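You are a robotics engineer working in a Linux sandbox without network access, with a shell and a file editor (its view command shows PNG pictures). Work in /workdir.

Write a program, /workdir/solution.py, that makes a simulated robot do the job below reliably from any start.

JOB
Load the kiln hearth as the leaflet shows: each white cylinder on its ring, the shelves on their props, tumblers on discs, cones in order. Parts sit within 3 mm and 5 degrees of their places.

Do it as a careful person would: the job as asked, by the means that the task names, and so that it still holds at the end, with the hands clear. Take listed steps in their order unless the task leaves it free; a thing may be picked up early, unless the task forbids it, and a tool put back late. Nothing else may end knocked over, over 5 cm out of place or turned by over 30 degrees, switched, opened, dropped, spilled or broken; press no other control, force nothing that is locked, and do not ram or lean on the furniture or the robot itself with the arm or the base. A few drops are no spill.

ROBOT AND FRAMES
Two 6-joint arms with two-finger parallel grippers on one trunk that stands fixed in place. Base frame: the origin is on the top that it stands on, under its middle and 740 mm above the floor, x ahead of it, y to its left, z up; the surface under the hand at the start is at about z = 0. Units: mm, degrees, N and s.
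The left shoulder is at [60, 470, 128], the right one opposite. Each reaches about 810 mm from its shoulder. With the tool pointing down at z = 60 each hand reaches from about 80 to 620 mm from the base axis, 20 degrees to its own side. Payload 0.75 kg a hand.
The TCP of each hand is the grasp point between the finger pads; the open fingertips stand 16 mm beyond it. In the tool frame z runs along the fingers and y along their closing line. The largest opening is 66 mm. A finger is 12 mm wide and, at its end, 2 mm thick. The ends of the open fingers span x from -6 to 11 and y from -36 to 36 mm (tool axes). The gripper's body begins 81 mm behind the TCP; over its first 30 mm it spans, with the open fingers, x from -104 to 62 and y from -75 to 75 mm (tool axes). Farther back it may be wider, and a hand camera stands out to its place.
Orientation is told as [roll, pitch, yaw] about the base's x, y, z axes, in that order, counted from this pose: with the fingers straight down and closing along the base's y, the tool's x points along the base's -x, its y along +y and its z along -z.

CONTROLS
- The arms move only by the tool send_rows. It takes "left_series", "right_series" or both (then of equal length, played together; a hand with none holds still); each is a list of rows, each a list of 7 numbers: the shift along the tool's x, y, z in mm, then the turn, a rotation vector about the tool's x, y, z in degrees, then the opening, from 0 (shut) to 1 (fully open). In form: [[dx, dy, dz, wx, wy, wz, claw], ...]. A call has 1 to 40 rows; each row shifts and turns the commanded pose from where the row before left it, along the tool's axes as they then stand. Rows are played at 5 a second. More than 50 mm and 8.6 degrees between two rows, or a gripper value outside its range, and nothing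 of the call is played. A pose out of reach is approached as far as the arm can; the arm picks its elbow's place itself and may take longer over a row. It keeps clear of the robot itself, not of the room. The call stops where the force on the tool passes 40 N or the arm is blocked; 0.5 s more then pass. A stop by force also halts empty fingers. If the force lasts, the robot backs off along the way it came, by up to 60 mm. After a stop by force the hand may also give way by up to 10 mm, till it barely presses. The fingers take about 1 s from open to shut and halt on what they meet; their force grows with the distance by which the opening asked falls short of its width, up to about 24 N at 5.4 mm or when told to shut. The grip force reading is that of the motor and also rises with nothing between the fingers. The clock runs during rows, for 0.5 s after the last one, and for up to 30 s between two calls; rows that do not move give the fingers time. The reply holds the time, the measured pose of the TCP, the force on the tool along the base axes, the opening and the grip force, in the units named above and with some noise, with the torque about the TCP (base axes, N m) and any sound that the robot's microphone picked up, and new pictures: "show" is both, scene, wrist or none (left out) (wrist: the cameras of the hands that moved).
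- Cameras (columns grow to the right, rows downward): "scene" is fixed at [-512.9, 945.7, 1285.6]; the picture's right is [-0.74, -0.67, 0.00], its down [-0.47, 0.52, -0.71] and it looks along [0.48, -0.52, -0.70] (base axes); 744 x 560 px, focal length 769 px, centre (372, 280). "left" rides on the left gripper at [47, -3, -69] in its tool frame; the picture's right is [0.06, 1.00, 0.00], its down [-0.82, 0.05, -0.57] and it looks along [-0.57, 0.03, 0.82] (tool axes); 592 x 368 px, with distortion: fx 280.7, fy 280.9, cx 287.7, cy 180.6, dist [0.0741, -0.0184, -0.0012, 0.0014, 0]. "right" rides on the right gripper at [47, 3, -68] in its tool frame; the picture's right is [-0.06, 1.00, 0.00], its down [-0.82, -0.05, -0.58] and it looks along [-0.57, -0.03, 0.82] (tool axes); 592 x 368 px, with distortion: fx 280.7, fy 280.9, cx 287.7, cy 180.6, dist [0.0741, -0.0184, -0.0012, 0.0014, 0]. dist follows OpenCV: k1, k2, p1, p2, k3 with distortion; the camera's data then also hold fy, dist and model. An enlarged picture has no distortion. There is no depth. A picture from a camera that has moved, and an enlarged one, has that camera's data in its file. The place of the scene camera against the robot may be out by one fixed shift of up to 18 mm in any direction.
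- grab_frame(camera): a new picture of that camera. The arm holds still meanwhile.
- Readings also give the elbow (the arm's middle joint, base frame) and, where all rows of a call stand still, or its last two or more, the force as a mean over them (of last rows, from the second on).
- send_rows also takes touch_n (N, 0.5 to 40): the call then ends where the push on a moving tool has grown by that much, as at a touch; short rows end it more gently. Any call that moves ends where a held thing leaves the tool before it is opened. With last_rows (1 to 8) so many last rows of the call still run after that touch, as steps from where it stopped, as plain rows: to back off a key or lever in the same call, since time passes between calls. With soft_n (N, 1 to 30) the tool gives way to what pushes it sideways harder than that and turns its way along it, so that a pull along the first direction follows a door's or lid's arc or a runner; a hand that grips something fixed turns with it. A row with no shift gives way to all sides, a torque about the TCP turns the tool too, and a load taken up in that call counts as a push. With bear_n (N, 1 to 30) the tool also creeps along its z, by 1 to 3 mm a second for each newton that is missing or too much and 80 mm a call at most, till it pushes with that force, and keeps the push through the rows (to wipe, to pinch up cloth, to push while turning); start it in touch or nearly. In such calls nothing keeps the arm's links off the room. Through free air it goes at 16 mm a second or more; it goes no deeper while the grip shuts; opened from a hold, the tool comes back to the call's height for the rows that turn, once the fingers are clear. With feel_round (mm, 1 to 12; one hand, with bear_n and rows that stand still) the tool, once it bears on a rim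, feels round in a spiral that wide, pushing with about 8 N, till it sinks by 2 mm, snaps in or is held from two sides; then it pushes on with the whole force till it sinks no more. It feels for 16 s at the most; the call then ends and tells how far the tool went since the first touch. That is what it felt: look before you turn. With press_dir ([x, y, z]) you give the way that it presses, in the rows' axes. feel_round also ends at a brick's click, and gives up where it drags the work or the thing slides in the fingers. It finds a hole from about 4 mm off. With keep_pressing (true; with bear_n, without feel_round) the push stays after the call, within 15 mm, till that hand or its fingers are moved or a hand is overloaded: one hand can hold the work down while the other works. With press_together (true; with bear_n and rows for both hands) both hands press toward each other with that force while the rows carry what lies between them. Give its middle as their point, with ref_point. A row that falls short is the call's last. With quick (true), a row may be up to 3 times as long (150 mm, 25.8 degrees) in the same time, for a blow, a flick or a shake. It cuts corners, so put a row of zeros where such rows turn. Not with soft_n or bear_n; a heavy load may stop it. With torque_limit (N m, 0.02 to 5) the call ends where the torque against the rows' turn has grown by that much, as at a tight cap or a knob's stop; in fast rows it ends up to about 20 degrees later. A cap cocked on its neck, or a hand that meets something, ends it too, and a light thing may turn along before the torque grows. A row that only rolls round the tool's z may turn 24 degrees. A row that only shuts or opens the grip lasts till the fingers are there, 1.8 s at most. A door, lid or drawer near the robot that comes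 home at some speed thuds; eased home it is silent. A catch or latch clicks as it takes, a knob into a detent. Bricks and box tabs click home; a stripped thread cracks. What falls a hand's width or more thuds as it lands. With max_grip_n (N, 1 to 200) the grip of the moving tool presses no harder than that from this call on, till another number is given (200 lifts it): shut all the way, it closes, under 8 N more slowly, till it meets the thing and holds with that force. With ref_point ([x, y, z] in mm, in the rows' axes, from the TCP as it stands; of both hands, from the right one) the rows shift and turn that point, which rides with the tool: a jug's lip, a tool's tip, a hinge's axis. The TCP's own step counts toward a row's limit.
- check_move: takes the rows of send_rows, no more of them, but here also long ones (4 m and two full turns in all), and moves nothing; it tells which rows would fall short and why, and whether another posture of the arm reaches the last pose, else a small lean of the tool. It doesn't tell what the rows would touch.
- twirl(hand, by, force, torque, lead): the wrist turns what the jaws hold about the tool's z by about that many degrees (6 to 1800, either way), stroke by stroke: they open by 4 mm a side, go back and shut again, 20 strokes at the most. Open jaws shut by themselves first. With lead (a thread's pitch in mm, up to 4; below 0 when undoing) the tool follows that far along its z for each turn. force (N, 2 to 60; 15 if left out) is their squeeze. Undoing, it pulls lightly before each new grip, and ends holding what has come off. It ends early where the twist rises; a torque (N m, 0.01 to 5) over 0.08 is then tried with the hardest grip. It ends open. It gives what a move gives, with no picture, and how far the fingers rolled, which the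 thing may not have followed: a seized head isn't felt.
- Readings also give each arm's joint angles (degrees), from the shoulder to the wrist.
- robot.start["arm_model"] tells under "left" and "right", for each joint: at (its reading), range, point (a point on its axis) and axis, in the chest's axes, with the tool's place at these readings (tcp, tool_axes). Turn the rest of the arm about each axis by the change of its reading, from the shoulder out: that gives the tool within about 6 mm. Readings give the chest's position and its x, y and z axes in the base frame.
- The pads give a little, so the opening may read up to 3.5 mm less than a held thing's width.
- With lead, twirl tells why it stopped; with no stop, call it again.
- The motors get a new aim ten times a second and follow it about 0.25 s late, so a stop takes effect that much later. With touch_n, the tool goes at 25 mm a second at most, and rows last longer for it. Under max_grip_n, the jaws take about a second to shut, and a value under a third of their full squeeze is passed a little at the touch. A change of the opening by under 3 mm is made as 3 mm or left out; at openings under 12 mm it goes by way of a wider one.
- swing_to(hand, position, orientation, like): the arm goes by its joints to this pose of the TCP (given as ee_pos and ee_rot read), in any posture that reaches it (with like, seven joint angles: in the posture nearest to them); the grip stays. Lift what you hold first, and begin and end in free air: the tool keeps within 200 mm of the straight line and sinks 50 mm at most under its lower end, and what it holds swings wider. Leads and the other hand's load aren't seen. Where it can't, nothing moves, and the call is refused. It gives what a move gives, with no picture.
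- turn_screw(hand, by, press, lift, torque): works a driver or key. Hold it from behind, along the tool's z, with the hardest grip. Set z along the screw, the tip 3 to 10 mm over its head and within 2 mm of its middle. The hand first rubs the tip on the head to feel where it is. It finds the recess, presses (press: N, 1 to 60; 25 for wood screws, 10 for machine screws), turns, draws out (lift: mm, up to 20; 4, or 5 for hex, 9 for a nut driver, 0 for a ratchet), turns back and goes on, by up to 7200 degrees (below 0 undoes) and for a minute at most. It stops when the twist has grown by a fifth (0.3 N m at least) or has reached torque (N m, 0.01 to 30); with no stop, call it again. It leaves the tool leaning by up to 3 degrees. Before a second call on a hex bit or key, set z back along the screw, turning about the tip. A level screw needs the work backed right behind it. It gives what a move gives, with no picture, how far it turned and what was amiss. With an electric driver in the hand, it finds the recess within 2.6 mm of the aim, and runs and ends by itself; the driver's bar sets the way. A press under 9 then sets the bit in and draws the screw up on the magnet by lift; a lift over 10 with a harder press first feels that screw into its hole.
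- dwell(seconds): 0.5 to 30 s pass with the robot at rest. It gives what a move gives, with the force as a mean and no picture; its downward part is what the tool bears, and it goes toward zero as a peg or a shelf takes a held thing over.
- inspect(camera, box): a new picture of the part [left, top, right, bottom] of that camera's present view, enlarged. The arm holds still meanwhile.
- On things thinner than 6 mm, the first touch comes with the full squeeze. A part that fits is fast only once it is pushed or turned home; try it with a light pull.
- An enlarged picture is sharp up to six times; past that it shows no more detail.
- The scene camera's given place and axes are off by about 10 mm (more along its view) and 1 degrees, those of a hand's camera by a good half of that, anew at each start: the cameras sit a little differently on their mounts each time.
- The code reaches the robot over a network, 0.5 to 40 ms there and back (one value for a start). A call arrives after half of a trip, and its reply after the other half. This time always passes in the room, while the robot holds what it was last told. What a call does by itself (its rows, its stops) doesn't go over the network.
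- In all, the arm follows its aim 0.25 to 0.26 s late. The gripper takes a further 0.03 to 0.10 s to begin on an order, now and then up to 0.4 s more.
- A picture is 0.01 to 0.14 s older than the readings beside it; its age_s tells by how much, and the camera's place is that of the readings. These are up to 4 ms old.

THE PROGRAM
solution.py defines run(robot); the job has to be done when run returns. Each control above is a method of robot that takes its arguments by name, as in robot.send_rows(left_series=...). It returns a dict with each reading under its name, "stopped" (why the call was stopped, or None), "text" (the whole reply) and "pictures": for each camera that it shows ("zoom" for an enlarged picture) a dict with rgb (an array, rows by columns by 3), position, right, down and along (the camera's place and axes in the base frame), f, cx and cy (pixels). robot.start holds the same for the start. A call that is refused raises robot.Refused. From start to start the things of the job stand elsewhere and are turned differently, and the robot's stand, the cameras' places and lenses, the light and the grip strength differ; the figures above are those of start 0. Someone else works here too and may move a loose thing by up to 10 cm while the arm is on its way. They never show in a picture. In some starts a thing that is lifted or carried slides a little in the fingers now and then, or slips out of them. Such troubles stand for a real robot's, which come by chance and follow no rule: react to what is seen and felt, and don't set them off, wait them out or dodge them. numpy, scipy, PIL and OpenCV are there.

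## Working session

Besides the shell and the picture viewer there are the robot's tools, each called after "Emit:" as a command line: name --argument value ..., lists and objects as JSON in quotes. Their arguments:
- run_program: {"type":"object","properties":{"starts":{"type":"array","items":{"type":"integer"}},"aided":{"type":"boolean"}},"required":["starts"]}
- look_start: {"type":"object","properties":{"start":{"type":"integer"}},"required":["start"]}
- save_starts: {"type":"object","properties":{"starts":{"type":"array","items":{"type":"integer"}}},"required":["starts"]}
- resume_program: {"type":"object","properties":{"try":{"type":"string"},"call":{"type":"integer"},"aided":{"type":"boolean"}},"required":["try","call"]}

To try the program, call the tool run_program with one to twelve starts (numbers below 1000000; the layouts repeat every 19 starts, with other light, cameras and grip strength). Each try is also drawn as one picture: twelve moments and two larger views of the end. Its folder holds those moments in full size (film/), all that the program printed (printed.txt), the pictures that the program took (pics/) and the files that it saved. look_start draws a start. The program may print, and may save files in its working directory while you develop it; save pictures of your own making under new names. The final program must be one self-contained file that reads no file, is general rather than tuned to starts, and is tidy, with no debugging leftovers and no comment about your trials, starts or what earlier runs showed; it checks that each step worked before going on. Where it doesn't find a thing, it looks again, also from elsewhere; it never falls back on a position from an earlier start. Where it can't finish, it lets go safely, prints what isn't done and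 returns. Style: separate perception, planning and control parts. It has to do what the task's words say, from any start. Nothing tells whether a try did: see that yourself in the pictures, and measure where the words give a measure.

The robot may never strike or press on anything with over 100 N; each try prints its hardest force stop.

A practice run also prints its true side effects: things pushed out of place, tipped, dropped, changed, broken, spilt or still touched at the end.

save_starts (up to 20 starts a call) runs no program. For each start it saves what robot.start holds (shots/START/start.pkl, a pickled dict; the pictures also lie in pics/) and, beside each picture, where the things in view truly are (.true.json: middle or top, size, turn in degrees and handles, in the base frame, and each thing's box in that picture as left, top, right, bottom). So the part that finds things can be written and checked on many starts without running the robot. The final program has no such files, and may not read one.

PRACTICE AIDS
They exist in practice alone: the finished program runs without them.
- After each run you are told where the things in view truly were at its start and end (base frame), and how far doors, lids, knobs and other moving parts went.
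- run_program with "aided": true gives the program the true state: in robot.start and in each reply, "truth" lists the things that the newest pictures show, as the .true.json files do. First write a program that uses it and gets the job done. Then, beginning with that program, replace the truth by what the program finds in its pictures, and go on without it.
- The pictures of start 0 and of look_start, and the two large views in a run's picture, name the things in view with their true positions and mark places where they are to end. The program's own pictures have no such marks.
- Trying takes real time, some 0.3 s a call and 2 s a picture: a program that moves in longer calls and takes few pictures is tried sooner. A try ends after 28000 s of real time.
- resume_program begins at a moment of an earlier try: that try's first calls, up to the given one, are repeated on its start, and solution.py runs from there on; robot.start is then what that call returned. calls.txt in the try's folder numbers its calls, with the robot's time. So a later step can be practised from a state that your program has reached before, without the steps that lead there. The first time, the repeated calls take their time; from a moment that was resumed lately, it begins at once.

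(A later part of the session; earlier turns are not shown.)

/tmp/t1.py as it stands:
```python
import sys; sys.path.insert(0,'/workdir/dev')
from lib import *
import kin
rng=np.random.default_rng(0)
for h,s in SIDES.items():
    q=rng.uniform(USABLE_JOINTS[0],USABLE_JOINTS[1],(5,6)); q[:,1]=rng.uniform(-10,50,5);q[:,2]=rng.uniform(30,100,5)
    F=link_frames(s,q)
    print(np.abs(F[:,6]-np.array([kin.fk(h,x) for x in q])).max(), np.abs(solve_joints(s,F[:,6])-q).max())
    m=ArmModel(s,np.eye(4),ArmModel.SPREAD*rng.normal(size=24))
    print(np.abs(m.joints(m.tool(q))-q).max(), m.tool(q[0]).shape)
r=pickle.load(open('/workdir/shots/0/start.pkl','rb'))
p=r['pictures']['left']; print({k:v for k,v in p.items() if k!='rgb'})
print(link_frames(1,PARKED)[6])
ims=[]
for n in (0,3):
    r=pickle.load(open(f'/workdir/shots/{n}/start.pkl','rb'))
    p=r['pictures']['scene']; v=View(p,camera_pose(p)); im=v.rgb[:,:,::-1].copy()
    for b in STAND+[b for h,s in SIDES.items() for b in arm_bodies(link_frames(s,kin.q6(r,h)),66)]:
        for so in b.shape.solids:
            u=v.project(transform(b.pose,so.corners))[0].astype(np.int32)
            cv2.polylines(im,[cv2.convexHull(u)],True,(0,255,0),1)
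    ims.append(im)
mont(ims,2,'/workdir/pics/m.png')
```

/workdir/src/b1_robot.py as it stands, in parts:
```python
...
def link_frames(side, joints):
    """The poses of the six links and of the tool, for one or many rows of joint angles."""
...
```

```bash
cd /workdir && cat src/e2_grasps.py src/f1_arm.py src/g1_cell.py; cat dev/lib.py dev/p1.py; cat solution.py
```

```text
# ======================================================================================================
# Planning: grasps, and the transfers that take a part to its place
# ======================================================================================================

class Relief:
    """A map of heights that tells quickly how much room there is for a hand coming from above."""

    CELL, ORIGIN, SIZE = 1.5, np.array([-150.0, -960.0]), np.array([700, 1280])
    MARGINS = np.array([0, 1.5, 3, 6, 12])
    UPWARD = 0.4   # a gap above a surface counts as 1 / UPWARD times as wide as one beside it

    def __init__(self, bodies):
        self.heights = np.zeros(self.SIZE, np.float32)
        for body in bodies:
            for solid in body.shape.solids:
                self.draw(solid, body.pose)
        kernels = [cv2.getStructuringElement(cv2.MORPH_ELLIPSE, (2 * round(margin / self.CELL) + 1,) * 2)
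                   for margin in self.MARGINS]
        self.layers = np.array([cv2.dilate(self.heights, kernel).ravel() + np.float32(self.UPWARD * margin)
                                for kernel, margin in zip(kernels, self.MARGINS)])

    def cells(self, points):
        return np.clip(((points[..., :2] - self.ORIGIN) / self.CELL + 0.5).astype(np.int32), 0, self.SIZE - 1)

    def draw(self, solid, pose):
        cells = self.cells(transform(pose, solid.corners))
        (x0, y0), (x1, y1) = cells.min(0), cells.max(0) + 1
        xs, ys = (np.arange(a, b, dtype=np.float32) * self.CELL + origin
                  for a, b, origin in zip((x0, y0), (x1, y1), self.ORIGIN))
        top, bottom = np.full((2, len(xs), len(ys)), [[[2000]], [[-2000]]], np.float32)
        for nx, ny, nz, offset in solid.planes @ inverse(pose):
            level = -(nx * xs[:, None] + ny * ys + offset - 0.3 * np.hypot(nx, ny)) / (nz if abs(nz) > 1e-4 else 1e-4)
            top, bottom = (np.minimum(top, level), bottom) if nz > -1e-4 else (top, np.maximum(bottom, level))
        patch = self.heights[x0:x1, y0:y1]
        patch[...] = np.maximum(patch, np.where(top >= bottom, top, 0))

    def height(self, points):
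        return self.heights[tuple(np.moveaxis(self.cells(points), -1, 0))]

    def room(self, poses, points):
        """For each pose, the margin that the points (one set, or one for each pose) keep from the relief."""
        rooms = np.zeros(len(poses))
        for first in range(0, len(poses), 400):
            rows = slice(first, first + 400)
            placed = transform_each(poses[rows], points if points.ndim == 2 else points[rows])
            cells = self.cells(placed) @ [self.SIZE[1], 1]
            gaps = np.array([(placed[..., 2] - layer[cells]).min(1) for layer in self.layers])
            shares = np.clip(gaps[:-1] / np.maximum(gaps[:-1] - gaps[1:], 1e-6), 0, 1)
            rooms[rows] = np.diff(self.MARGINS) @ shares
        return rooms

    def free_spots(self, table, radius, count):
        """Level spots on the table or on its boards with room around them, well spread, the roomiest first."""
        steps = cv2.morphologyEx(self.heights, cv2.MORPH_GRADIENT, np.ones((3, 3), np.uint8)) > 1.0
        level, low = (cv2.distanceTransform((~mask).astype(np.uint8), cv2.DIST_L2, 5) * self.CELL
                      for mask in (steps, self.heights > SLAT_TOP + 1))
        spots = level_grid((340, 0), 260, 640, 10.0)
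        cells = tuple(self.cells(spots).T)
        spots[:, 2] = self.heights[cells]
        rooms = np.where((level[cells] > radius + 6) & (low[cells] > radius + 14), np.minimum(low[cells], 90), 0)
        rooms[table.distance(spots * [1, 1, 0] - 15 * Z) > -14] = 0
        rooms[np.min([np.linalg.norm(spots - shoulder(side), axis=1) for side in SIDES.values()], axis=0) > 600] = 0
        return spots[[column for _, column in best_ratings(rooms[None], spots, count, 70)]]


def spread_points(shape, spacings, growths):
    """Points on a shape's solids, each solid with its own spacing and grown by its own margin."""
    points = []
    for solid, spacing, growth in zip(shape.solids, spacings, growths):
        _, first = np.unique(np.floor(solid.surface / spacing), axis=0, return_index=True)
        own = np.vstack([solid.corners, solid.surface[first]])
        points.append(own + growth * unit(own - solid.centre))
    return np.vstack(points)


FINGER_POINTS = spread_points(FINGER, (5, 10, 20), (0, 1, 3))
PALM_POINTS = spread_points(PALM, (20, 16, 20, 40), (7, 5, 7, 7))
FINGER_GAP = 5.0       # between each finger and the part on the way down to it
HOVER = 55.0           # how far above a grasp or a place the hand stops to look
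STEEPEST = 58.0        # the tool's largest angle from pointing down
RELAY_COST = 5.0


def hand_points(openings):
    fingers = FINGER_POINTS + np.asarray(openings)[:, None, None] / 2 * Y
    palms = np.broadcast_to(PALM_POINTS, (len(fingers), *PALM_POINTS.shape))
    return np.concatenate([fingers, fingers * [1, -1, 1], palms], axis=1)


@dataclass
class Grasps:
    """Poses of the tool in a part's frame, with the width held, the spot touched and a cost for each."""
    tools: np.ndarray
    widths: np.ndarray
    contacts: np.ndarray
    costs: np.ndarray

    def __getitem__(self, index):
        return Grasps(self.tools[index], self.widths[index], self.contacts[index], self.costs[index])

    @property
    def openings(self):
        return np.minimum(self.widths + 2 * FINGER_GAP, WIDEST)


def grasp_fan(contact, closing, width, cost=0.0, depth=7.0, floor=None):
    """Grasps that close along one line, coming from all round it; the fingertips stay above a floor, if given."""
    for angle in range(0, 360, 10):
        approach = turn(closing * angle) @ -Z
        rotation = np.column_stack([cross(closing, approach), closing, approach])
        tool = make_pose(rotation, contact - rotation @ [1.5, 0, FINGERTIP - depth])
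        if floor is not None and approach[2] < 0:
            tool[2, 3] += max(0.0, floor - transform(tool, FINGER.solids[0].corners)[:, 2].min())
        if floor is None or approach[2] < -0.5:
            yield tool, width, contact, cost


def cone_fans():
    """Across a face and the opposite edge; or, to lift it from lying, across the face that it lies on."""
    def radius(z):
        return np.interp(z, (-30, 30), CONE_RADII)

    fans = [grasp_fan(np.array([radius(z) / 4, 0, z]), side * X, 1.5 * radius(z), cost)
            for z, cost in ((6.0, 0.0), (16.0, 1.0)) for side in (1, -1)]
    lying = YELLOW.resting(YELLOW.rests[1], 0, 0, 0, 0)
    for side in (1, -1):
        contact = transform(lying, np.array([-radius(-8) / 2, 0, -8.0]))
        for tool, *_ in grasp_fan(contact, side * Y, 0, depth=1.0, floor=0.6):
            fans.append([(inverse(lying) @ tool, 3 ** 0.5 * radius(-12), np.array([0, 0, -8.0]), 12.0)])
    return fans


def grasps_of(kind):
    width, length, height = np.ptp(kind.shape.corners, axis=0)
    if kind is DISC:
        fans = [grasp_fan(-1.5 * Z, Y, width, depth=3.0, floor=-2.4)]
    elif kind is SHELF:
        fans = [grasp_fan(0 * Z, X, width, depth=8.0, floor=-9.0)]
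    elif kind is PLAQUE:
        fans = [grasp_fan(y * Y, side * X, width, abs(y) / 12, depth=5.0) for y in (0, 15, -15) for side in (1, -1)]
        fans += [grasp_fan(Z, side * X, width, 0.2, depth=3.0, floor=-4.0) for side in (1, -1)]
    elif kind is PROP:
        fans = [grasp_fan(z * Z, axis, size, cost + extra) for z, cost in ((24, 0.0), (30, 0.8), (12, 0.5), (0, 1.0))
                for axis, size, extra in ((Y, length, 0.0), (X, width, 0.5))]
    elif kind is TILE:
        fans = [grasp_fan(z * Z, axis, size, cost + extra) for z, cost in ((2, 0.0), (8, 0.7), (-12, 1.5))
                for axis, size, extra in ((X, 7.0, 0.0), (Y, length, 2.0))]
    elif kind.turns == 3:
        fans = cone_fans()
    else:
        fans = [grasp_fan(z * Z, Y, width, cost)
                for z, cost in ((height / 2 - 13, 0.0), (height / 2 - 7, 0.8), (0, 0.8), (13 - height / 2, 1.5))]
    grasps = Grasps(*(np.array(column, float) for column in zip(*itertools.chain(*fans))))
    backs = hand_points(grasps.widths)[:, hand_points([0])[0, :, 2] < -45]
    return grasps[Body(kind.shape, np.eye(4)).distance(transform_each(grasps.tools, backs)).min(1) > 3]


GRASPS = {kind: grasps_of(kind) for kind in KINDS}


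def station_costs(model, kind, poses, grasps, relief, start=None):
    """The cost of each grasp (columns) on the part at each pose (rows), and its best tool pose among the symmetries."""
    turned = poses[:, None] @ kind.symmetries
    approaches = turned[..., 2, :3] @ grasps.tools[:, :3, 2].T
    slopes = np.degrees(np.arcsin(np.clip(np.abs(turned[..., 2, :3] @ grasps.tools[:, :3, 1].T), 0, 1)))
    station, symmetry, grasp = np.nonzero((approaches < -np.cos(np.radians(STEEPEST))) & (slopes < 32))
    tools = turned[station, symmetry] @ grasps.tools[grasp]
    joints = model.rough_joints(tools)
    reach = np.minimum(joint_room(joints), joint_room(model.rough_joints(shifted(tools, HOVER * Z))))
    station, symmetry, grasp, tools, joints, reach = (a[reach > 3] for a in (station, symmetry, grasp, tools, joints, reach))
    levers = np.einsum("kij,kj->ki", turned[station, symmetry, :3, :3], grasps.contacts[grasp] - kind.mass_centre)
    costs = ((angle_between(tools[:, :3, 2], -Z) / 32) ** 2 + (slopes[station, symmetry, grasp] / 12) ** 2
             + (angle_between(tools[:, :3, :3] @ model.mount[:3, 2], -Z) / 62) ** 4 + (7 / reach) ** 2
             + dot(levers[:, :2], levers[:, :2]) / 16 ** 2 + (np.minimum(levers[:, 2], 0) / 10) ** 2)
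    if start is not None:
        costs += travel(start, joints) / 250
    for opening in np.unique(grasps.openings[grasp]):
        same = grasps.openings[grasp] == opening
        room = relief.room(tools[same], hand_points([opening])[0])
        costs[same] += np.where(room > 1.0, (5.5 / np.maximum(room, 1.0)) ** 2, np.inf)
    least = np.full((len(poses), len(grasps.costs)), np.inf)
    best = np.zeros((*least.shape, 4, 4))
    order = np.argsort(-costs)
    least[station[order], grasp[order]], best[station[order], grasp[order]] = costs[order], tools[order]
    return least, best


@dataclass
class Transfer:
    """One hand takes a part with one grasp and sets it down at a goal; the cost includes what must follow."""
    arm: object
    grasp: Grasps
    tool: np.ndarray
    goal: np.ndarray
    final: bool
    cost: float


def relay_poses(kind, relief, table, downs):
    """Poses in which a part can be set down on free spots."""
    poses = []
    for down in downs:
        rest = kind.resting(down, 0, 0, 0, 0)
        radius = np.linalg.norm(transform(rest, kind.shape.corners)[:, :2], axis=1).max()
        poses += [kind.resting(down, *spot, yaw) for spot in relief.free_spots(table, radius, 14 // len(downs))
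                  for yaw in kind.yaws(down, 30)]
    return np.array(poses).reshape(-1, 4, 4)


def plan_transfers(arms, thing, target, relief, table):
    """The first transfers of the ways, best first, that bring a part to the target; with none, to any free spot.

    A way is one transfer, or leads over one or two free spots where the part is taken anew.
    """
    kind, grasps = thing.kind, GRASPS[thing.kind]

    def costs_at(poses, wanted, start=False):
        costs, tools = np.full((len(poses), len(arms), len(grasps.costs)), np.inf), []
        for index, arm in enumerate(arms):
            chosen = np.flatnonzero(wanted[index])
            costs[:, index, chosen], found = station_costs(arm.model, kind, poses, grasps[chosen], relief,
                                                           arm.joints if start else None)
            tools.append(dict(zip(chosen, found[0])) if start else None)
        return costs, tools

    def ranked(totals, goals, final):
        order = np.argsort(totals, axis=None)[:12]
        return [Transfer(arms[arm], grasps[grasp], pick_tools[arm][grasp], goals[goal], final, totals[goal, arm, grasp])
                for goal, arm, grasp in zip(*np.unravel_index(order, totals.shape)) if totals[goal, arm, grasp] < np.inf]

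    everything = np.ones((len(arms), len(grasps.costs)), bool)
    (picks,), pick_tools = costs_at(thing.pose[None], everything, True)
    picks, transfers = picks + grasps.costs, []
    if target is not None:
        (places,), _ = costs_at(target[None], everything)
        transfers = ranked((picks + places)[None], [target], True)
        if transfers and transfers[0].cost < picks.min() + (places + grasps.costs).min() + RELAY_COST + 1.5:
            return transfers
    for downs in ([-Z], kind.rests[:2]):
        relays = relay_poses(kind, relief, table, downs)
        if not len(relays) or picks.min() == np.inf:
            continue
        if target is None:
            return ranked(picks + costs_at(relays, picks < np.inf)[0], relays, False)
        wanted = (picks < picks.min() + 8) | (places < places.min() + 5) if len(downs) == 1 else everything
        stations = costs_at(relays, wanted)[0]
        onward = (stations + places + grasps.costs).min((1, 2)) + RELAY_COST
        if len(downs) > 1:
            arrivals = (stations + onward[:, None, None]).min(0)
            onward = np.minimum(onward, (stations + arrivals + grasps.costs).min((1, 2)) + RELAY_COST)
        transfers += ranked(picks + stations + onward[:, None, None], relays, False)
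        if transfers:
            break
    return sorted(transfers, key=lambda transfer: transfer.cost)


# ======================================================================================================
# Control: one arm
# ======================================================================================================

class Trouble(Exception):
    """A step did not go as planned."""


def read_tool(reply, hand):
    rotation = Rotation.from_euler("xyz", reply[f"{hand}_ee_rot"], degrees=True).as_matrix()
    return make_pose(rotation @ np.diag([-1.0, 1.0, -1.0]), reply[f"{hand}_ee_pos"])


def rows_between(start, end):
    """Shifts and turns, along the tool's axes and within a row's limits, that lead from one pose to another."""
    twist = twist_between(start, end)
    count = int(max(np.linalg.norm(twist[:3]) / 48, np.linalg.norm(twist[3:]) / 8.3)) + 1
    poses = [blend(start, end, i / count) for i in range(count + 1)]
    steps = [inverse(a) @ b for a, b in zip(poses, poses[1:])]
    return [[*step[:3, 3].tolist(), *turn_vector(step[:3, :3]).tolist()] for step in steps]


class Arm:
    """An arm's readings and motions.

    Each joint sags under its command and stops short of it by its friction. So the command leads by the sag
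    and, while the joint is to turn, by the friction's band. Both are learnt from every free motion.
    """

    BAND = np.array([0.1, 0.9, 0.4, 0.07, 0.1, 0.1])
    NEGLIGIBLE = np.array([0.05, 0.08, 0.12, 0.08, 0.08, 0.2])

    def __init__(self, robot, hand):
        self.robot, self.hand, self.side = robot, hand, SIDES[hand]
        self.command = read_tool(robot.start, hand)
        self.model = ArmModel(self.side, inverse(self.command) @ camera_pose(robot.start["pictures"][hand]))
        self.sag, self.band = np.array([0, -1.0, -0.35, 0, -0.1, 0]), self.BAND
        self.asked_opening = WIDEST
        self.note(robot.start)

    def note(self, reply):
        self.joints = solve_joints(self.side, read_tool(reply, self.hand))
        self.opening = reply[f"{self.hand}_finger_gap"]
        self.force = np.array(reply[f"{self.hand}_wrist_force"])
        self.reply = reply

    @property
    def tool(self):
        return self.model.tool(self.joints)

    def bodies(self):
        return arm_bodies(self.model.frames(self.joints), self.opening)

    def send(self, rows, **options):
        """Play rows; after a stop the command is where the tool stands."""
        for first in range(0, len(rows), 40):
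            series = [[*row, self.asked_opening / WIDEST] for row in rows[first:first + 40]]
            reply = self.robot.send_rows(**{f"{self.hand}_series": series}, show="none", **options)
            self.note(reply)
            if reply["stopped"] or "short" in reply["text"]:
                self.command = read_tool(reply, self.hand)
                raise Trouble(f"the {self.hand} arm stopped: {reply['stopped'] or 'a row fell short'}")

    def play(self, waypoints, free=True):
        """Lead the joints through the waypoints, one for each row, and leave them at rest within their bands."""
        trail = np.vstack([[self.joints] * 3, waypoints])
        ways = np.clip((trail[3:] - trail[:-3]) / self.NEGLIGIBLE, -1, 1) ** 3
        leads = np.vstack([ways, ways[-1], np.zeros(6)]) * self.band + self.sag
        rows = []
        for command in link_frames(self.side, np.vstack([waypoints, [waypoints[-1]] * 2]) + leads)[:, 6]:
            rows += rows_between(self.command, command)
            self.command = command
        self.send(rows)
        if free:
            short, far = waypoints[-1] - self.joints, np.abs(trail[-1] - trail[0]).max() > 12
            self.sag = self.sag + (0.9 if far else 0.45) * np.abs(ways[-1]) * short
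            self.band = np.clip(self.band + (not far) * 0.15 * ways[-1] * short, 0.5 * self.BAND, 1.6 * self.BAND)

    def follow(self, path, stride=40.0, free=True):
        """Go along a path of joint angles."""
        self.play(paced(self.side, np.vstack([self.joints, path]), stride), free)

    def glide(self, tool, stride=8.0, free=True):
        """Go in a straight line to a pose of the tool."""
        path = self.model.joints(straight_line(self.tool, tool))
        if np.isnan(path).any():
            raise Trouble(f"the {self.hand} arm can't reach that far")
        self.follow(path[1:], stride, free)

    def settle(self, tool, within=0.6):
        """Bring the tool, which is already near, precisely to a pose."""
        for _ in range(7):
            miss = twist_between(self.tool, tool)
            if np.linalg.norm(miss * [1, 1, 0.7, 0.8, 0.8, 0.8]) < within:
                break
            self.glide(tool, 5.0)
            within *= 1.12

    def anchor(self):
        """Give the arm a command that is known exactly, where it stands."""
        position, orientation = (list(self.reply[f"{self.hand}_ee_{name}"]) for name in ("pos", "rot"))
        self.command = read_tool(self.reply, self.hand)
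        self.note(self.robot.swing_to(hand=self.hand, position=position, orientation=orientation,
                                      like=list(self.reply[f"{self.hand}_joint angles"])))

    def set_fingers(self, opening, squeeze=200.0):
        """Open or shut the fingers while the arm holds still."""
        self.asked_opening = float(np.clip(opening, 0, WIDEST))
        self.send([[0.0] * 6] * 3, max_grip_n=squeeze)


# ======================================================================================================
# Control: both arms, their cameras and what is known of the table
# ======================================================================================================

class Cell:
    def __init__(self, robot):
        self.arms = [Arm(robot, hand) for hand in SIDES]
        self.cameras = {arm: WristCamera(robot, arm) for arm in self.arms}
        self.scene = SceneCamera(robot, self.arms)
        self.hearth = None
        self.unseen = [Body(solids_shape(block((-100, -900, 0), (900, 900, 110)),
                                         block((500, -350, 0), (900, 350, 330))), np.eye(4))]

    def obstacles(self, arm):
        others = [body for other in self.arms if other is not arm for body in other.bodies()]
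        return [GROUND, *STAND, *self.unseen, *others]

    def go(self, arm, goal, load=None):
        """Take an arm round everything known to a posture."""
        route = plan_route(arm.model, arm.joints, goal, arm.opening, self.obstacles(arm), load)
        if route is None:
            raise Trouble(f"the {arm.hand} arm has no free way")
        arm.follow(route, 42.0 if load is None else 28.0)

    def park(self, arm):
        if travel(arm.joints, PARKED) > 8:
            self.go(arm, PARKED)

    def calibrate(self):
        for arm in self.arms:
            arm.anchor()
        for arm in self.arms:
            self.park(arm)
        pose, support = find_hearth(self.scene.tiles(1)[0])
        self.hearth = Body(HEARTH, pose)
        scene_sighting = sight_hearth(self.scene.view(self.hearth.corners, 1.3), self.hearth)
        self.hearth.pose = flat_pose(*pose[:2, 3], 0, yaw_of(pose))
        sightings = [[] for _ in self.arms]
        for arm, seen in zip(self.arms, sightings):
            target = self.hearth.position + Z * HEARTH_TOP
            for posture in calibration_postures(arm.model, target, arm.joints, self.obstacles(arm), 10):
                self.go(arm, posture)
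                view = self.cameras[arm].view(self.hearth.corners, 1.1 if len(seen) > 2 else 1.7)
                sighting = sight_hearth(view, self.hearth)
                if sighting:
                    sighting.joints = arm.joints
                    seen.append(sighting)
                    models, self.hearth.pose = calibrate([a.model for a in self.arms], sightings, self.hearth.pose)
                    for each, model in zip(self.arms, models):
                        each.model = model
            self.park(arm)
        self.scene.pose = place_scene_camera(self.scene, scene_sighting, self.hearth)
        self.sightings = sightings

    def look_from_above(self, arm, target, distance=380):
        postures = viewpoints(arm.model, target, (distance,), (10, 25, 35))
        postures = postures[np.argsort(travel(arm.joints, postures))[:60]]
        postures = postures[arm_clearance(arm.model, postures, WIDEST, self.obstacles(arm)) >= 40]
        if not len(postures):
            return []
        self.go(arm, postures[0])
        return self.cameras[arm].tiles(2)
import glob,pickle,sys,time
for _f in sorted(glob.glob('/workdir/src/*.py')):
    exec(compile(open(_f).read(),_f,'exec'),globals())
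from mont import mont
np.set_printoptions(precision=2,suppress=True,linewidth=180)
def undist(p):
    if 'dist' not in p: return p
    K=np.array([[p['f'],0,p['cx']-.5],[0,p['fy'],p['cy']-.5],[0,0,1]]);K2=K.copy();K2[1,1]=p['f']
    return {**p,'rgb':cv2.undistort(p['rgb'],K,np.array(p['dist']),None,K2)}
def draw(view,bodies,others=(),col=(0,0,255),im=None,k=1):
    if im is None: im=cv2.resize(view.rgb[:,:,::-1],None,fx=k,fy=k,interpolation=cv2.INTER_CUBIC)
    if not bodies: return im
    e=visible_edges(view,bodies,others)
    for u,w in zip(view.project(e.points)[0],e.weights):
        u=(u+.5)*k-.5
        cv2.circle(im,(int(u[0]*16),int(u[1]*16)),14,col if w>0.4 else (255,0,255),-1,cv2.LINE_AA,4)
    return im
def pack(v):
    return dict(rgb=cv2.imencode('.png',v.rgb)[1],f=v.focal,cx=v.centre[0]+.5,cy=v.centre[1]+.5,pose=v.pose,blk=[([s.corners for s in b.shape.solids],b.pose) for b in v.blockers])
_SC={}
def _sol(c):
    k=c.tobytes()
    if k not in _SC: _SC[k]=Solid(c)
    return _SC[k]
def unpack(d):
    return View({**d,'rgb':cv2.imdecode(d['rgb'],1)},d['pose'],[Body(solids_shape(*map(_sol,cs)),p) for cs,p in d['blk']])
def ortho(views,x0,x1,y0,y1,z,k=2.0,grid=50):
    """top view: up = +x, left = +y; median of views"""
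    xs=x1-(np.arange(int((x1-x0)*k))+.5)/k; ys=y1-(np.arange(int((y1-y0)*k))+.5)/k
    P=np.stack(np.broadcast_arrays(xs[:,None],ys[None],z),-1).astype(np.float32); A=0;W=1e-6
    for v in views:
        u,d=v.project(P); u=u.astype(np.float32)
        im=cv2.remap(v.rgb,u,None,cv2.INTER_LINEAR).astype(np.float32)
        cl=cv2.resize(v.clear,tuple(v.size),interpolation=cv2.INTER_NEAREST)
        ok=(cv2.remap(cl,u,None,cv2.INTER_LINEAR)>.99)&(d>30); w=(ok*np.abs(unit(P-v.eye)[...,2])**8)[...,None]; A=A+im*w; W=W+w
    import warnings; warnings.simplefilter('ignore')
    im=(A/W).astype(np.uint8)[:,:,::-1].copy()
    if grid:
        for x in range(int(np.ceil(x0/grid))*grid,int(x1),grid):
            r=int((x1-x)*k); im[r:r+1,::4]=(255,0,0); cv2.putText(im,str(x),(0,r),0,.4,(255,0,0))
        for y in range(int(np.ceil(y0/grid))*grid,int(y1),grid):
            c=int((y1-y)*k); im[::4,c:c+1]=(255,0,0); cv2.putText(im,str(y),(c,10),0,.4,(255,0,0))
    return im
from lib import *
from types import SimpleNamespace as NS
KN={k.name:k for k in KINDS}
for s in map(int,sys.argv[1:]):
    F=pickle.load(open(f'/workdir/data/found{s}.pkl','rb')); S=pickle.load(open(f'/workdir/data/s{s}.pkl','rb'))
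    P=[part(KN[n],p) for n,p in F['parts']]; fx=[Body(sh,p) for sh,p in zip((BOARDS[1],BOARDS[-1],LEAFLET),F['fix'])]; H=Body(HEARTH,F['hearth'])
    tb=Body(TABLETOP,F['table']); fixed=fx+[H,Body(WALLS,tb.pose),*STAND]+[Body(solids_shape(Solid(c)),np.eye(4)) for c in F['clutter']]
    arms=[NS(model=ArmModel(m.side,m.given_mount,m.errors),joints=PARKED,hand='LR'[i]) for i,m in enumerate(S['models'])]
    done=[]; out=[]; t=time.time()
    for slot in PLAN:
        tgt=H.pose@slot.pose
        for k in range(4):
            best=None
            for p in [p for p in P if p.kind is slot.kind and p not in done]:
                tr=plan_transfers(arms,p,tgt,Relief(fixed+[q for q in P if q is not p]),tb)
                if tr and (best is None or tr[0].cost<best[0].cost): best=tr[0],p
            if best is None: out.append(f'**{slot.name} NONE**'); p.pose=tgt; done.append(p); break
            tr,p=best; g=inverse(p.pose)@tr.tool
            txt=f'{tr.arm.hand}{angle_between(tr.tool[:3,2],-Z):.0f}/{tr.cost:.0f}'
            if not tr.final or tr.cost>9: out.append(f'{slot.name}:{txt}'+('' if tr.final else f'->{tr.goal[:3,3].astype(int)}'))
            p.pose=tr.goal
            if tr.final: done.append(p); break
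    print(s,f'{time.time()-t:.0f}s',H.position[:2].astype(int),'; '.join(out),flush=True)
import sys; sys.path.insert(0,'/workdir/dev')
from lib import *
from rec import Rec
def run(robot):
    robot=Rec(robot,False); out=open('out.txt','w')
    import lib; CV=[]; old=lib.sight_hearth
    def sh(v,h,*a):
        s=old(v,h,*a); CV.append((pack(v),h.pose.copy(),s)); return s
    lib.sight_hearth=sh
    c=Cell(robot); c.calibrate(); S={'cv':CV,'hearth':c.hearth.pose,'sight':c.sightings,'models':[a.model for a in c.arms]}
    for a,seen in zip(c.arms,c.sightings):
        E=np.array([twist_between(a.model.camera(s.joints),c.hearth.pose@s.camera,c.hearth.position) for s in seen])
        print(a.hand,len(seen),np.linalg.norm(E[:,:3],axis=1),file=out)
    print(twist_between(c.scene.given,c.scene.pose),file=out)
    S['scene']=[pack(c.scene.view(np.array([[x+i,y+j,z] for i in (-120,120) for j in (-120,120) for z in (0,70)]),1.0)) for x in (140,370,600) for y in (-560,-330,-100,130,360)]
    S['whole']=pack(c.scene.tiles(1)[0])
    S['leaf_scene']=[pack(c.scene.view(np.array([[x,c.hearth.position[1]+y+j,z] for x,z in xz for j in (-110,110)]),1.0)) for xz in (((500,0),(600,150)),((570,130),(680,300))) for y in (-110,110)]
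    S['wrist']=[]
    for a in c.arms:
        for x,y in ((200,480),(200,250),(500,250),(520,480)):
            vs=c.look_from_above(a,np.array([x,y*a.side,20.])); S['wrist'].append([pack(v) for v in vs])
        tgt=np.array([c.hearth.position[0]+200,c.hearth.position[1]-110,70]); P=viewpoints(a.model,tgt,(300,),(50,60))
        cams=a.model.camera(P); P=P[(cams[:,0,2]>.7)]
        P=P[arm_clearance(a.model,P,66,c.obstacles(a))>=40]
        if len(P) and a.side<0:
            c.go(a,P[travel(a.joints,P).argmin()]); S['leaf_'+a.hand]=[pack(c.cameras[a].view(tgt+np.array([[0,-w,0],[0,w,0],[0,0,w],[0,0,-w]]),1)) for w in (150,90)]
        c.park(a)
    pickle.dump(S,open('survey.pkl','wb'))
```

View /workdir/start0/pics/000_scene.png

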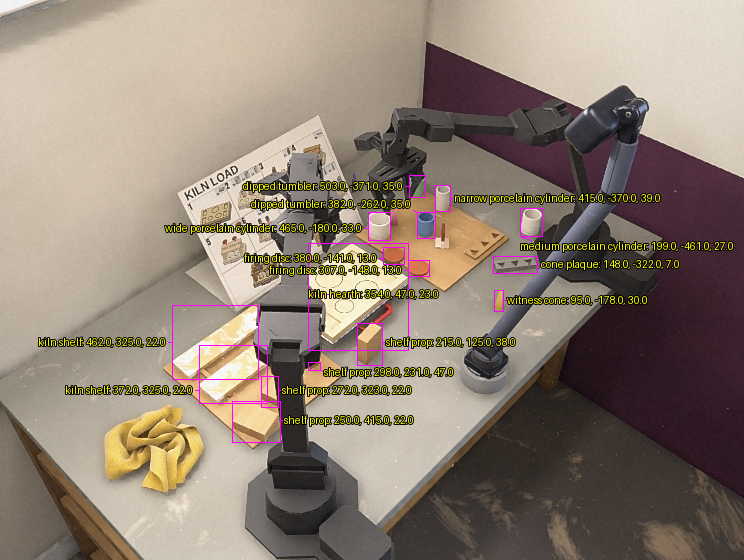

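```bash
cd /workdir && ls data runs | head -80; cat dev/rec.py dev/truth.py dev/mont.py dev/t1.py dev/f1.py; head -c 2500 layouts.txt
```

```text
data:
crops.pkl
found0.pkl
found1.pkl
found11.pkl
found12.pkl
found13.pkl
found14.pkl
found15.pkl
found16.pkl
found2.pkl
found3.pkl
found4.pkl
found5.pkl
found6.pkl
found7.pkl
found8.pkl
found9.pkl
leaf.npy
leafbig.pkl
s0.pkl
s1.pkl
s11.pkl
s12.pkl
s13.pkl
s14.pkl
s15.pkl
s16.pkl
s2.pkl
s3.pkl
s4.pkl
s5.pkl
s6.pkl
s7.pkl
s8.pkl
s9.pkl

runs:
002_start1
003_start16
004_start16
005_start16
006_start10
006_start16
006_start6
007_start16
008_start16
009_start16
010_start16
011_start16
012_start0
013_start1
013_start2
013_start3
013_start4
013_start5
013_start6
014_start10
014_start11
014_start12
014_start13
014_start14
014_start15
014_start16
014_start17
014_start18
014_start7
014_start8
014_start9
"""records every call to calls.pkl (streamed)"""
import pickle,time,cv2,numpy as np
class Rec:
    def __init__(s,robot,keep=True):
        s.r=robot; s.start=robot.start; s.Refused=robot.Refused; s.f=open('calls.pkl','wb'); s.n=0; s.t=0; s.keep=keep
        pickle.dump(('start',{},robot.start),s.f)
    def __getattr__(s,name):
        def call(**kw):
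            t=time.time(); s.n+=1
            try: r=getattr(s.r,name)(**kw)
            except s.Refused as e:
                pickle.dump((name,kw,'REFUSED '+str(e)),s.f); s.f.flush(); raise
            s.t+=time.time()-t
            if s.keep: pickle.dump((name,kw,r),s.f); s.f.flush()
            return r
        return call
def load(path):
    f=open(path,'rb'); out=[]
    while True:
        try: out.append(pickle.load(f))
        except EOFError: return out
import re,ast,numpy as np
def truth(layout):
    t=open('/workdir/layouts.txt').read().split('== ')[1+layout].split('\n')[1:]
    out=[]
    for l in t:
        m=re.match(r'\s+([a-z ]+) (\[.*?\]) (\[.*?\]) (\S+) (\S+) (\[.*?\])',l)
        if m: out.append((m[1],np.array(ast.literal_eval(m[2])),float(m[4]),float(m[5]),ast.literal_eval(m[6])))
    return out
import sys,glob,cv2,numpy as np
def mont(ims,cols,out,size=None,labels=None):
    if size: ims=[cv2.resize(i,size,interpolation=cv2.INTER_AREA) for i in ims]
    H=max(i.shape[0] for i in ims);W=max(i.shape[1] for i in ims)
    rows=(len(ims)+cols-1)//cols
    M=np.zeros((rows*H,cols*W,3),np.uint8)
    for k,i in enumerate(ims):
        y,x=k//cols*H,k%cols*W
        M[y:y+i.shape[0],x:x+i.shape[1]]=i
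        if labels: cv2.putText(M,str(labels[k]),(x+4,y+16),0,0.5,(0,0,255),2)
    cv2.imwrite(out,M)
if __name__=='__main__':
    cols=int(sys.argv[1]); fs=sys.argv[2:]
    size=None
    if 'x' in fs[0] and fs[0][0].isdigit(): size=tuple(map(int,fs[0].split('x'))); fs=fs[1:]
    mont([cv2.imread(f) for f in fs],cols,'/workdir/pics/m.png',size,[f.split('/')[-1][:-4] for f in fs])
from lib import *
from f1 import load
KN={k.name:k for k in KINDS}
for s in map(int,sys.argv[1:]):
    S,vs=load(s); F=pickle.load(open(f'/workdir/data/found{s}.pkl','rb'))
    P=[part(KN[n],p) for n,p in F['parts']]; fx=[Body(sh,p) for sh,p in zip((BOARDS[1],BOARDS[-1],LEAFLET),F['fix'])]; H=Body(HEARTH,S['hearth'])
    t=time.time(); (tb,f),=find_fixtures(vs,[(TABLETOP,H.position+[-20,0,0])],H); t1=time.time()
    cl=find_clutter(vs,P+fx+[H]+STAND,tb)
    print(s,tb.position[:2],tb.position[:2]-fx[2].position[:2],f'{yaw_of(tb.pose):.1f} {f.support:.2f} {f.evidence:.0f} t {t1-t:.1f} {time.time()-t1:.1f}',[(c.corners.min(0).astype(int).tolist(),c.corners.max(0).astype(int).tolist()) for c in cl])
    F['table']=tb.pose; F['clutter']=[c.corners for c in cl]; F['hearth']=H.pose; pickle.dump(F,open(f'/workdir/data/found{s}.pkl','wb'))
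from lib import *
from truth import truth
import resource
def load(s):
    S=pickle.load(open(f'/workdir/data/s{s}.pkl','rb'))
    groups=[[unpack(d) for d in S['scene']],[unpack(d) for w in S['wrist'][:4] for d in w],[unpack(d) for w in S['wrist'][4:] for d in w]]
    for g in groups: balance_colours(g)
    return S,sum(groups,[])
if __name__=='__main__':
  for s in map(int,sys.argv[1:]):
    t=time.time(); S,vs=load(s); H=Body(HEARTH,S['hearth']); t1=time.time()
    fx=find_fixtures(vs,[(BOARDS[1],H.position+[0,280,0]),(BOARDS[-1],H.position+[0,-280,0]),(LEAFLET,H.position+[160,0,0])],H); t2=time.time()
    print(s,'hearth',H.position[:2],*[f'{b.position[:2]} {yaw_of(b.pose):.1f} {f.support:.2f}' for b,f in fx])
    F=[b for b,f in fx]
    found=find_parts(vs,COUNTS,level_grid(*WORKTOP,GRID),F[:2]+[H],F+[H]+STAND); t3=time.time()
    T=truth(s)
    for c in found:
        p=c.part; d=min(T,key=lambda x:np.linalg.norm(x[1]-p.position)); e=p.position-d[1]
        print(f'  {p.kind.name:16s}{p.position} tilt {angle_between(p.pose[:3,2],Z):.0f} sup {c.fit.support:.2f} ev {c.fit.evidence:.0f} col {c.colour:.2f}',(d[0],e,d[3]) if np.linalg.norm(e)<15 else '')
    print('  missing',[k.name for k in KINDS if sum(c.part.kind is k for c in found)<COUNTS[k]],f'time {t1-t:.1f} {t2-t1:.1f} {t3-t2:.1f}',resource.getrusage(0).ru_maxrss//1000)
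    pickle.dump({'fix':[b.pose for b in F],'parts':[(c.part.kind.name,c.part.pose) for c in found]},open(f'/workdir/data/found{s}.pkl','wb'))
== 0 [-512.9  945.7 1285.6] [282.9, 213.7, 315.4] [340.8, -96.5, 228.4] [0.0, -0.2, 127.8]
   cone plaque [148.0, -322.0, 7.0] [100.0, 30.0, 14.0] 53.0 0 [0.0, 14.0] 
   dipped tumbler [382.0, -262.0, 35.0] [42.0, 42.0, 52.0] -90.0 0 [9.0, 61.0] 
   dipped tumbler [503.0, -371.0, 35.0] [42.0, 42.0, 52.0] -103.0 0 [9.0, 61.0] 
   firing disc [307.0, -148.0, 13.0] [52.0, 52.0, 8.0] -86.0 0 [9.0, 17.0] 
   firing disc [380.0, -141.0, 13.0] [52.0, 52.0, 8.0] -106.0 0 [9.0, 17.0] 
   kiln hearth [354.0, 47.0, 23.0] [254.0, 210.0, 46.0] -89.0 0 [0.0, 46.0] 
   kiln shelf [372.0, 325.0, 22.0] [226.0, 58.0, 10.0] -90.0 0 [17.0, 27.0] 
   kiln shelf [462.0, 325.0, 22.0] [226.0, 58.0, 10.0] -90.0 0 [17.0, 27.0] 
   medium porcelain cylinder [199.0, -461.0, 27.0] [46.0, 46.0, 54.0] 112.0 0 [0.0, 54.0] 
   narrow porcelain cylinder [415.0, -370.0, 39.0] [36.0, 36.0, 60.0] 114.0 0 [9.0, 69.0] 
   shelf prop [215.0, 125.0, 38.0] [26.0, 54.0, 75.0] -172.0 0 [0.0, 75.0] 
   shelf prop [250.0, 415.0, 22.0] [26.0, 54.0, 75.0] -114.0 90 [9.0, 35.0] 
   shelf prop [272.0, 323.0, 22.0] [26.0, 54.0, 75.0] 153.0 90 [9.0, 35.0] 
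   shelf prop [298.0, 231.0, 47.0] [26.0, 54.0, 75.0] -95.0 0 [9.0, 84.0] 
   wide porcelain cylinder [465.0, -180.0, 33.0] [56.0, 56.0, 48.0] -90.0 0 [9.0, 57.0] 
   witness cone [95.0, -178.0, 30.0] [18.0, 16.0, 60.0] -40.0 0 [0.0, 60.0] 
== 1 [-475.3  708.1 1546.7] [290.2, 1.8, 227.2] [274.7, -315.8, 331.1] [-0.1, 0.0, 128.0]
   cone plaque [253.0, -347.0, 16.0] [100.0, 30.0, 14.0] -66.0 0 [9.0, 23.0] 
   dipped tumbler [332.0, -412.0, 35.0] [42.0, 42.0, 52.0] -90.0 0 [9.0, 61.0] 
   dipped tumbler [344.0, -351.0, 35.0] [42.0, 42.0, 52.0] -169.0 0 [9.0, 61.0] 
   firing disc [62.0, -321.0, 4.0] [52.0, 52.0, 8.0] -156.0 0 [0.0, 8.0] 
   firing disc [501.0, -464.0, 4.0] [52.0, 52.0, 8.0] 176.0 0 [0.0, 8.0] 
   kiln hearth [280.0, -113.0, 23.0] [254.0, 210.0, 46.0] -93.0 0 [0.0, 46.0] 
   kiln shelf [322.0, 175.0, 22.0] [226.0, 58.0, 10.0] -90.0 0 [17.0, 27.0] 
   kiln shelf [412.0, 175.0, 22.0] [226.0, 58.0, 10.0] -90.0 0 [17.0, 27.0] 
   medium porcelain cylinder [592.0, -568.0, 27.0] [46.0, 46.0, 54.0] 4.0 0 [0.0, 54.0] 
   shelf prop [94.0, 255.0, 38.0] [26.0, 54.0, 75.0] 10.0 0 [0.0, 75.0] 
   shelf prop [102.0, 160.0, 38.0] [26.0, 54.0, 75.0] -15.0 0 [0.0, 75.0] 
   shelf prop [181.0, 171.0, 47.0] [26.0, 54.0, 75.0] -72.0 0 [9.0, 84.0] 
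   shelf prop [249.0, 270.0, 47.0] [26.0, 54.0, 75.0] -126.0 0 [9.0, 84.0] 
   wide porcelain cylinder [255.0, -45
```

```bash
cd /workdir && grep -E "^==|kiln hearth" layouts.txt | paste - - | sed -E 's/\[254.*0\] (-?[0-9.]+) 0 .*/\1/; s/\[-?0\.[0-9], -?0\.[0-9], 12[0-9.]+\]//' ; cat > dev/k1.py <<'E'
from lib import *
for j in ([-20,-25,95,0,100,0],[0,-45,115,0,105,0],[0,-55,125,0,100,0],[0,-50,110,0,110,0],[0,-60,120,0,110,0],[0,-60,130,0,90,0]):
    f=link_frames(1,np.array(j,float)); print(j,'elbow',f[2,:3,3],'wrist',f[4,:3,3],'tcp',f[6,:3,3],f[6,:3,2])
E
cd dev && python3 k1.py; tail -5 ../runs/014_start17/calls.txt | cut -c1-300; ls ../runs/014_start17
```

```text
== 0 [-512.9  945.7 1285.6] [282.9, 213.7, 315.4] [340.8, -96.5, 228.4] 	   kiln hearth [354.0, 47.0, 23.0] -89.0
== 1 [-475.3  708.1 1546.7] [290.2, 1.8, 227.2] [274.7, -315.8, 331.1] 	   kiln hearth [280.0, -113.0, 23.0] -93.0
== 2 [-522.2  762.  1437.4] [326.5, 138.2, 253.3] [330.4, -129.2, 267.6] 	   kiln hearth [357.0, 36.0, 23.0] -92.0
== 3 [-159.2  566.7 1245.3] [349.2, 60.6, 227.4] [352.3, -225.5, 229.7] 	   kiln hearth [351.0, -69.0, 23.0] -89.0
== 4 [ -57.5  761.4 1111.3] [346.3, 74.7, 227.8] [395.8, -469.9, 223.3] 	   kiln hearth [342.0, -73.0, 23.0] -101.0
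== 5 [  37.1  235.8 1078.1] [332.9, 122.4, 267.7] [329.1, -131.2, 228.8] 	   kiln hearth [340.0, 27.0, 23.0] -92.0
== 6 [ -66.1  184.6 1395.4] [294.5, 196.7, 279.2] [350.2, -53.5, 227.4] 	   kiln hearth [354.0, 44.0, 23.0] -87.0
== 7 [-104.5  325.5  992.9] [289.0, 26.8, 227.8] [360.7, -334.2, 230.1] 	   kiln hearth [355.0, -70.0, 23.0] -90.0
== 8 [-391.   932.  1394.4] [319.7, 153.0, 228.7] [336.2, -112.7, 227.9] 	   kiln hearth [340.0, 35.0, 23.0] -83.0
== 9 [ -27.1 -579.9  947.4] [283.0, 66.0, 280.4] [325.1, -263.8, 297.5] 	   kiln hearth [338.0, -56.0, 23.0] -93.0
== 10 [ -69.9 -428.5  985.8] [345.9, 235.5, 229.5] [396.0, -469.9, 225.1] 	   kiln hearth [343.0, 90.0, 23.0] -92.0
== 11 [-507.   781.  1412.6] [289.0, 26.6, 227.8] [274.3, -224.6, 323.6] 	   kiln hearth [345.0, -85.0, 23.0] -92.0
== 12 [-258.   835.2 1115.9] [304.4, 181.4, 298.6] [397.1, -469.5, 294.2] 	   kiln hearth [341.0, 12.0, 23.0] -91.0
== 13 [-497.9  872.1 1317. ] [282.5, 67.0, 270.4] [356.1, -219.6, 229.8] 	   kiln hearth [357.0, -67.0, 23.0] -84.0
== 14 [-366.6  779.9 1524.4] [334.2, 118.2, 264.6] [317.1, -157.7, 253.4] 	   kiln hearth [354.0, 37.0, 23.0] -90.0
== 15 [-128.  -529.4  894.2] [331.3, 125.5, 228.3] [362.3, -209.4, 229.1] 	   kiln hearth [325.0, 43.0, 23.0] -90.0
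== 16 [ -65.2   -6.1 1435.9] [331.0, 126.0, 228.2] [322.3, -147.0, 263.7] 	   kiln hearth [356.0, 36.0, 23.0] -87.0
== 17 [-371.1 1205.1 1060.4] [289.5, 21.1, 227.7] [293.2, -198.7, 285.2] 	   kiln hearth [367.0, -66.0, 23.0] -93.0
== 18 [-851.1 1063.4 1097.6] [331.6, 125.3, 228.2] [311.2, -170.0, 266.2] 	   kiln hearth [361.0, 38.0, 23.0] -88.0
[-20, -25, 95, 0, 100, 0] elbow [ -8.04 445.24 425.25] wrist [256.87 541.65 527.86] tcp [289.5  553.53 330.89] [ 0.16  0.06 -0.98]
[0, -45, 115, 0, 105, 0] elbow [-109.71  470.    382.56] wrist [172.2  470.   485.16] tcp [189.63 470.   285.93] [ 0.09  0.   -1.  ]
[0, -55, 125, 0, 100, 0] elbow [-151.33  470.    349.22] wrist [130.58 470.   451.83] tcp [165.31 470.   254.87] [ 0.17  0.   -0.98]
[0, -50, 110, 0, 110, 0] elbow [-131.25  470.    366.8 ] wrist [128.56 470.   516.8 ] tcp [163.29 470.   319.84] [ 0.17  0.   -0.98]
[0, -60, 120, 0, 110, 0] elbow [-169.81  470.    329.96] wrist [ 90.   470.   479.96] tcp [124.73 470.   283.  ] [ 0.17  0.   -0.98]
[0, -60, 130, 0, 90, 0] elbow [-169.81  470.    329.96] wrist [112.1  470.   432.57] tcp [180.5  470.   244.63] [ 0.34  0.   -0.94]
21 40.3 s send_rows
22 40.3 s inspect
23 46.1 s send_rows
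24 46.1 s inspect
25 51.8 s send_rows
calls.pkl
calls.txt
film
film.png
out.txt
pics
printed.txt
solution.py
```

```bash
cd /workdir && cat runs/014_start17/printed.txt | tail -8; ls runs/014_start17/film runs/014_start17/pics; cat runs/014_start17/pics/$(ls runs/014_start17/pics | grep json | tail -1) | head -c 600
```

```text
    self.play(paced(self.side, np.vstack([self.joints, path]), stride), free)
    ~~~~~~~~~^^^^^^^^^^^^^^^^^^^^^^^^^^^^^^^^^^^^^^^^^^^^^^^^^^^^^^^^^^^^^^^^
  File "/workdir/src/f1_arm.py", line 75, in play
    self.send(rows)
    ~~~~~~~~~^^^^^^
  File "/workdir/src/f1_arm.py", line 64, in send
    raise Trouble(f"the {self.hand} arm stopped: {reply['stopped'] or 'a row fell short'}")
lib.Trouble: the left arm stopped: a row fell short
runs/014_start17/film:
00_0s.png
01_6s.png
02_6s.png
03_14s.png
04_20s.png
05_29s.png
06_29s.png
07_37s.png
08_46s.png
09_52s.png
10_52s.png
11_52s.png

runs/014_start17/pics:
000_left.json
000_left.png
000_right.json
000_right.png
000_scene.json
000_scene.png
006_zoom.json
006_zoom.png
007_zoom.json
007_zoom.png
010_zoom.json
010_zoom.png
012_zoom.json
012_zoom.png
015_zoom.json
015_zoom.png
017_zoom.json
017_zoom.png
020_zoom.json
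020_zoom.png
022_zoom.json
022_zoom.png
025_zoom.json
025_zoom.png
027_zoom.json
027_zoom.png
030_zoom.json
030_zoom.png
{"position": [290.1, 123.2, 250.9], "right": [-0.5556, 0.7641, 0.328], "down": [0.7656, 0.3161, 0.5603], "along": [0.3244, 0.5623, -0.7607], "f": 292.6, "cx": 289.4, "cy": 182.8, "age_s": 0.019}
```

View /workdir/runs/014_start17/film.png

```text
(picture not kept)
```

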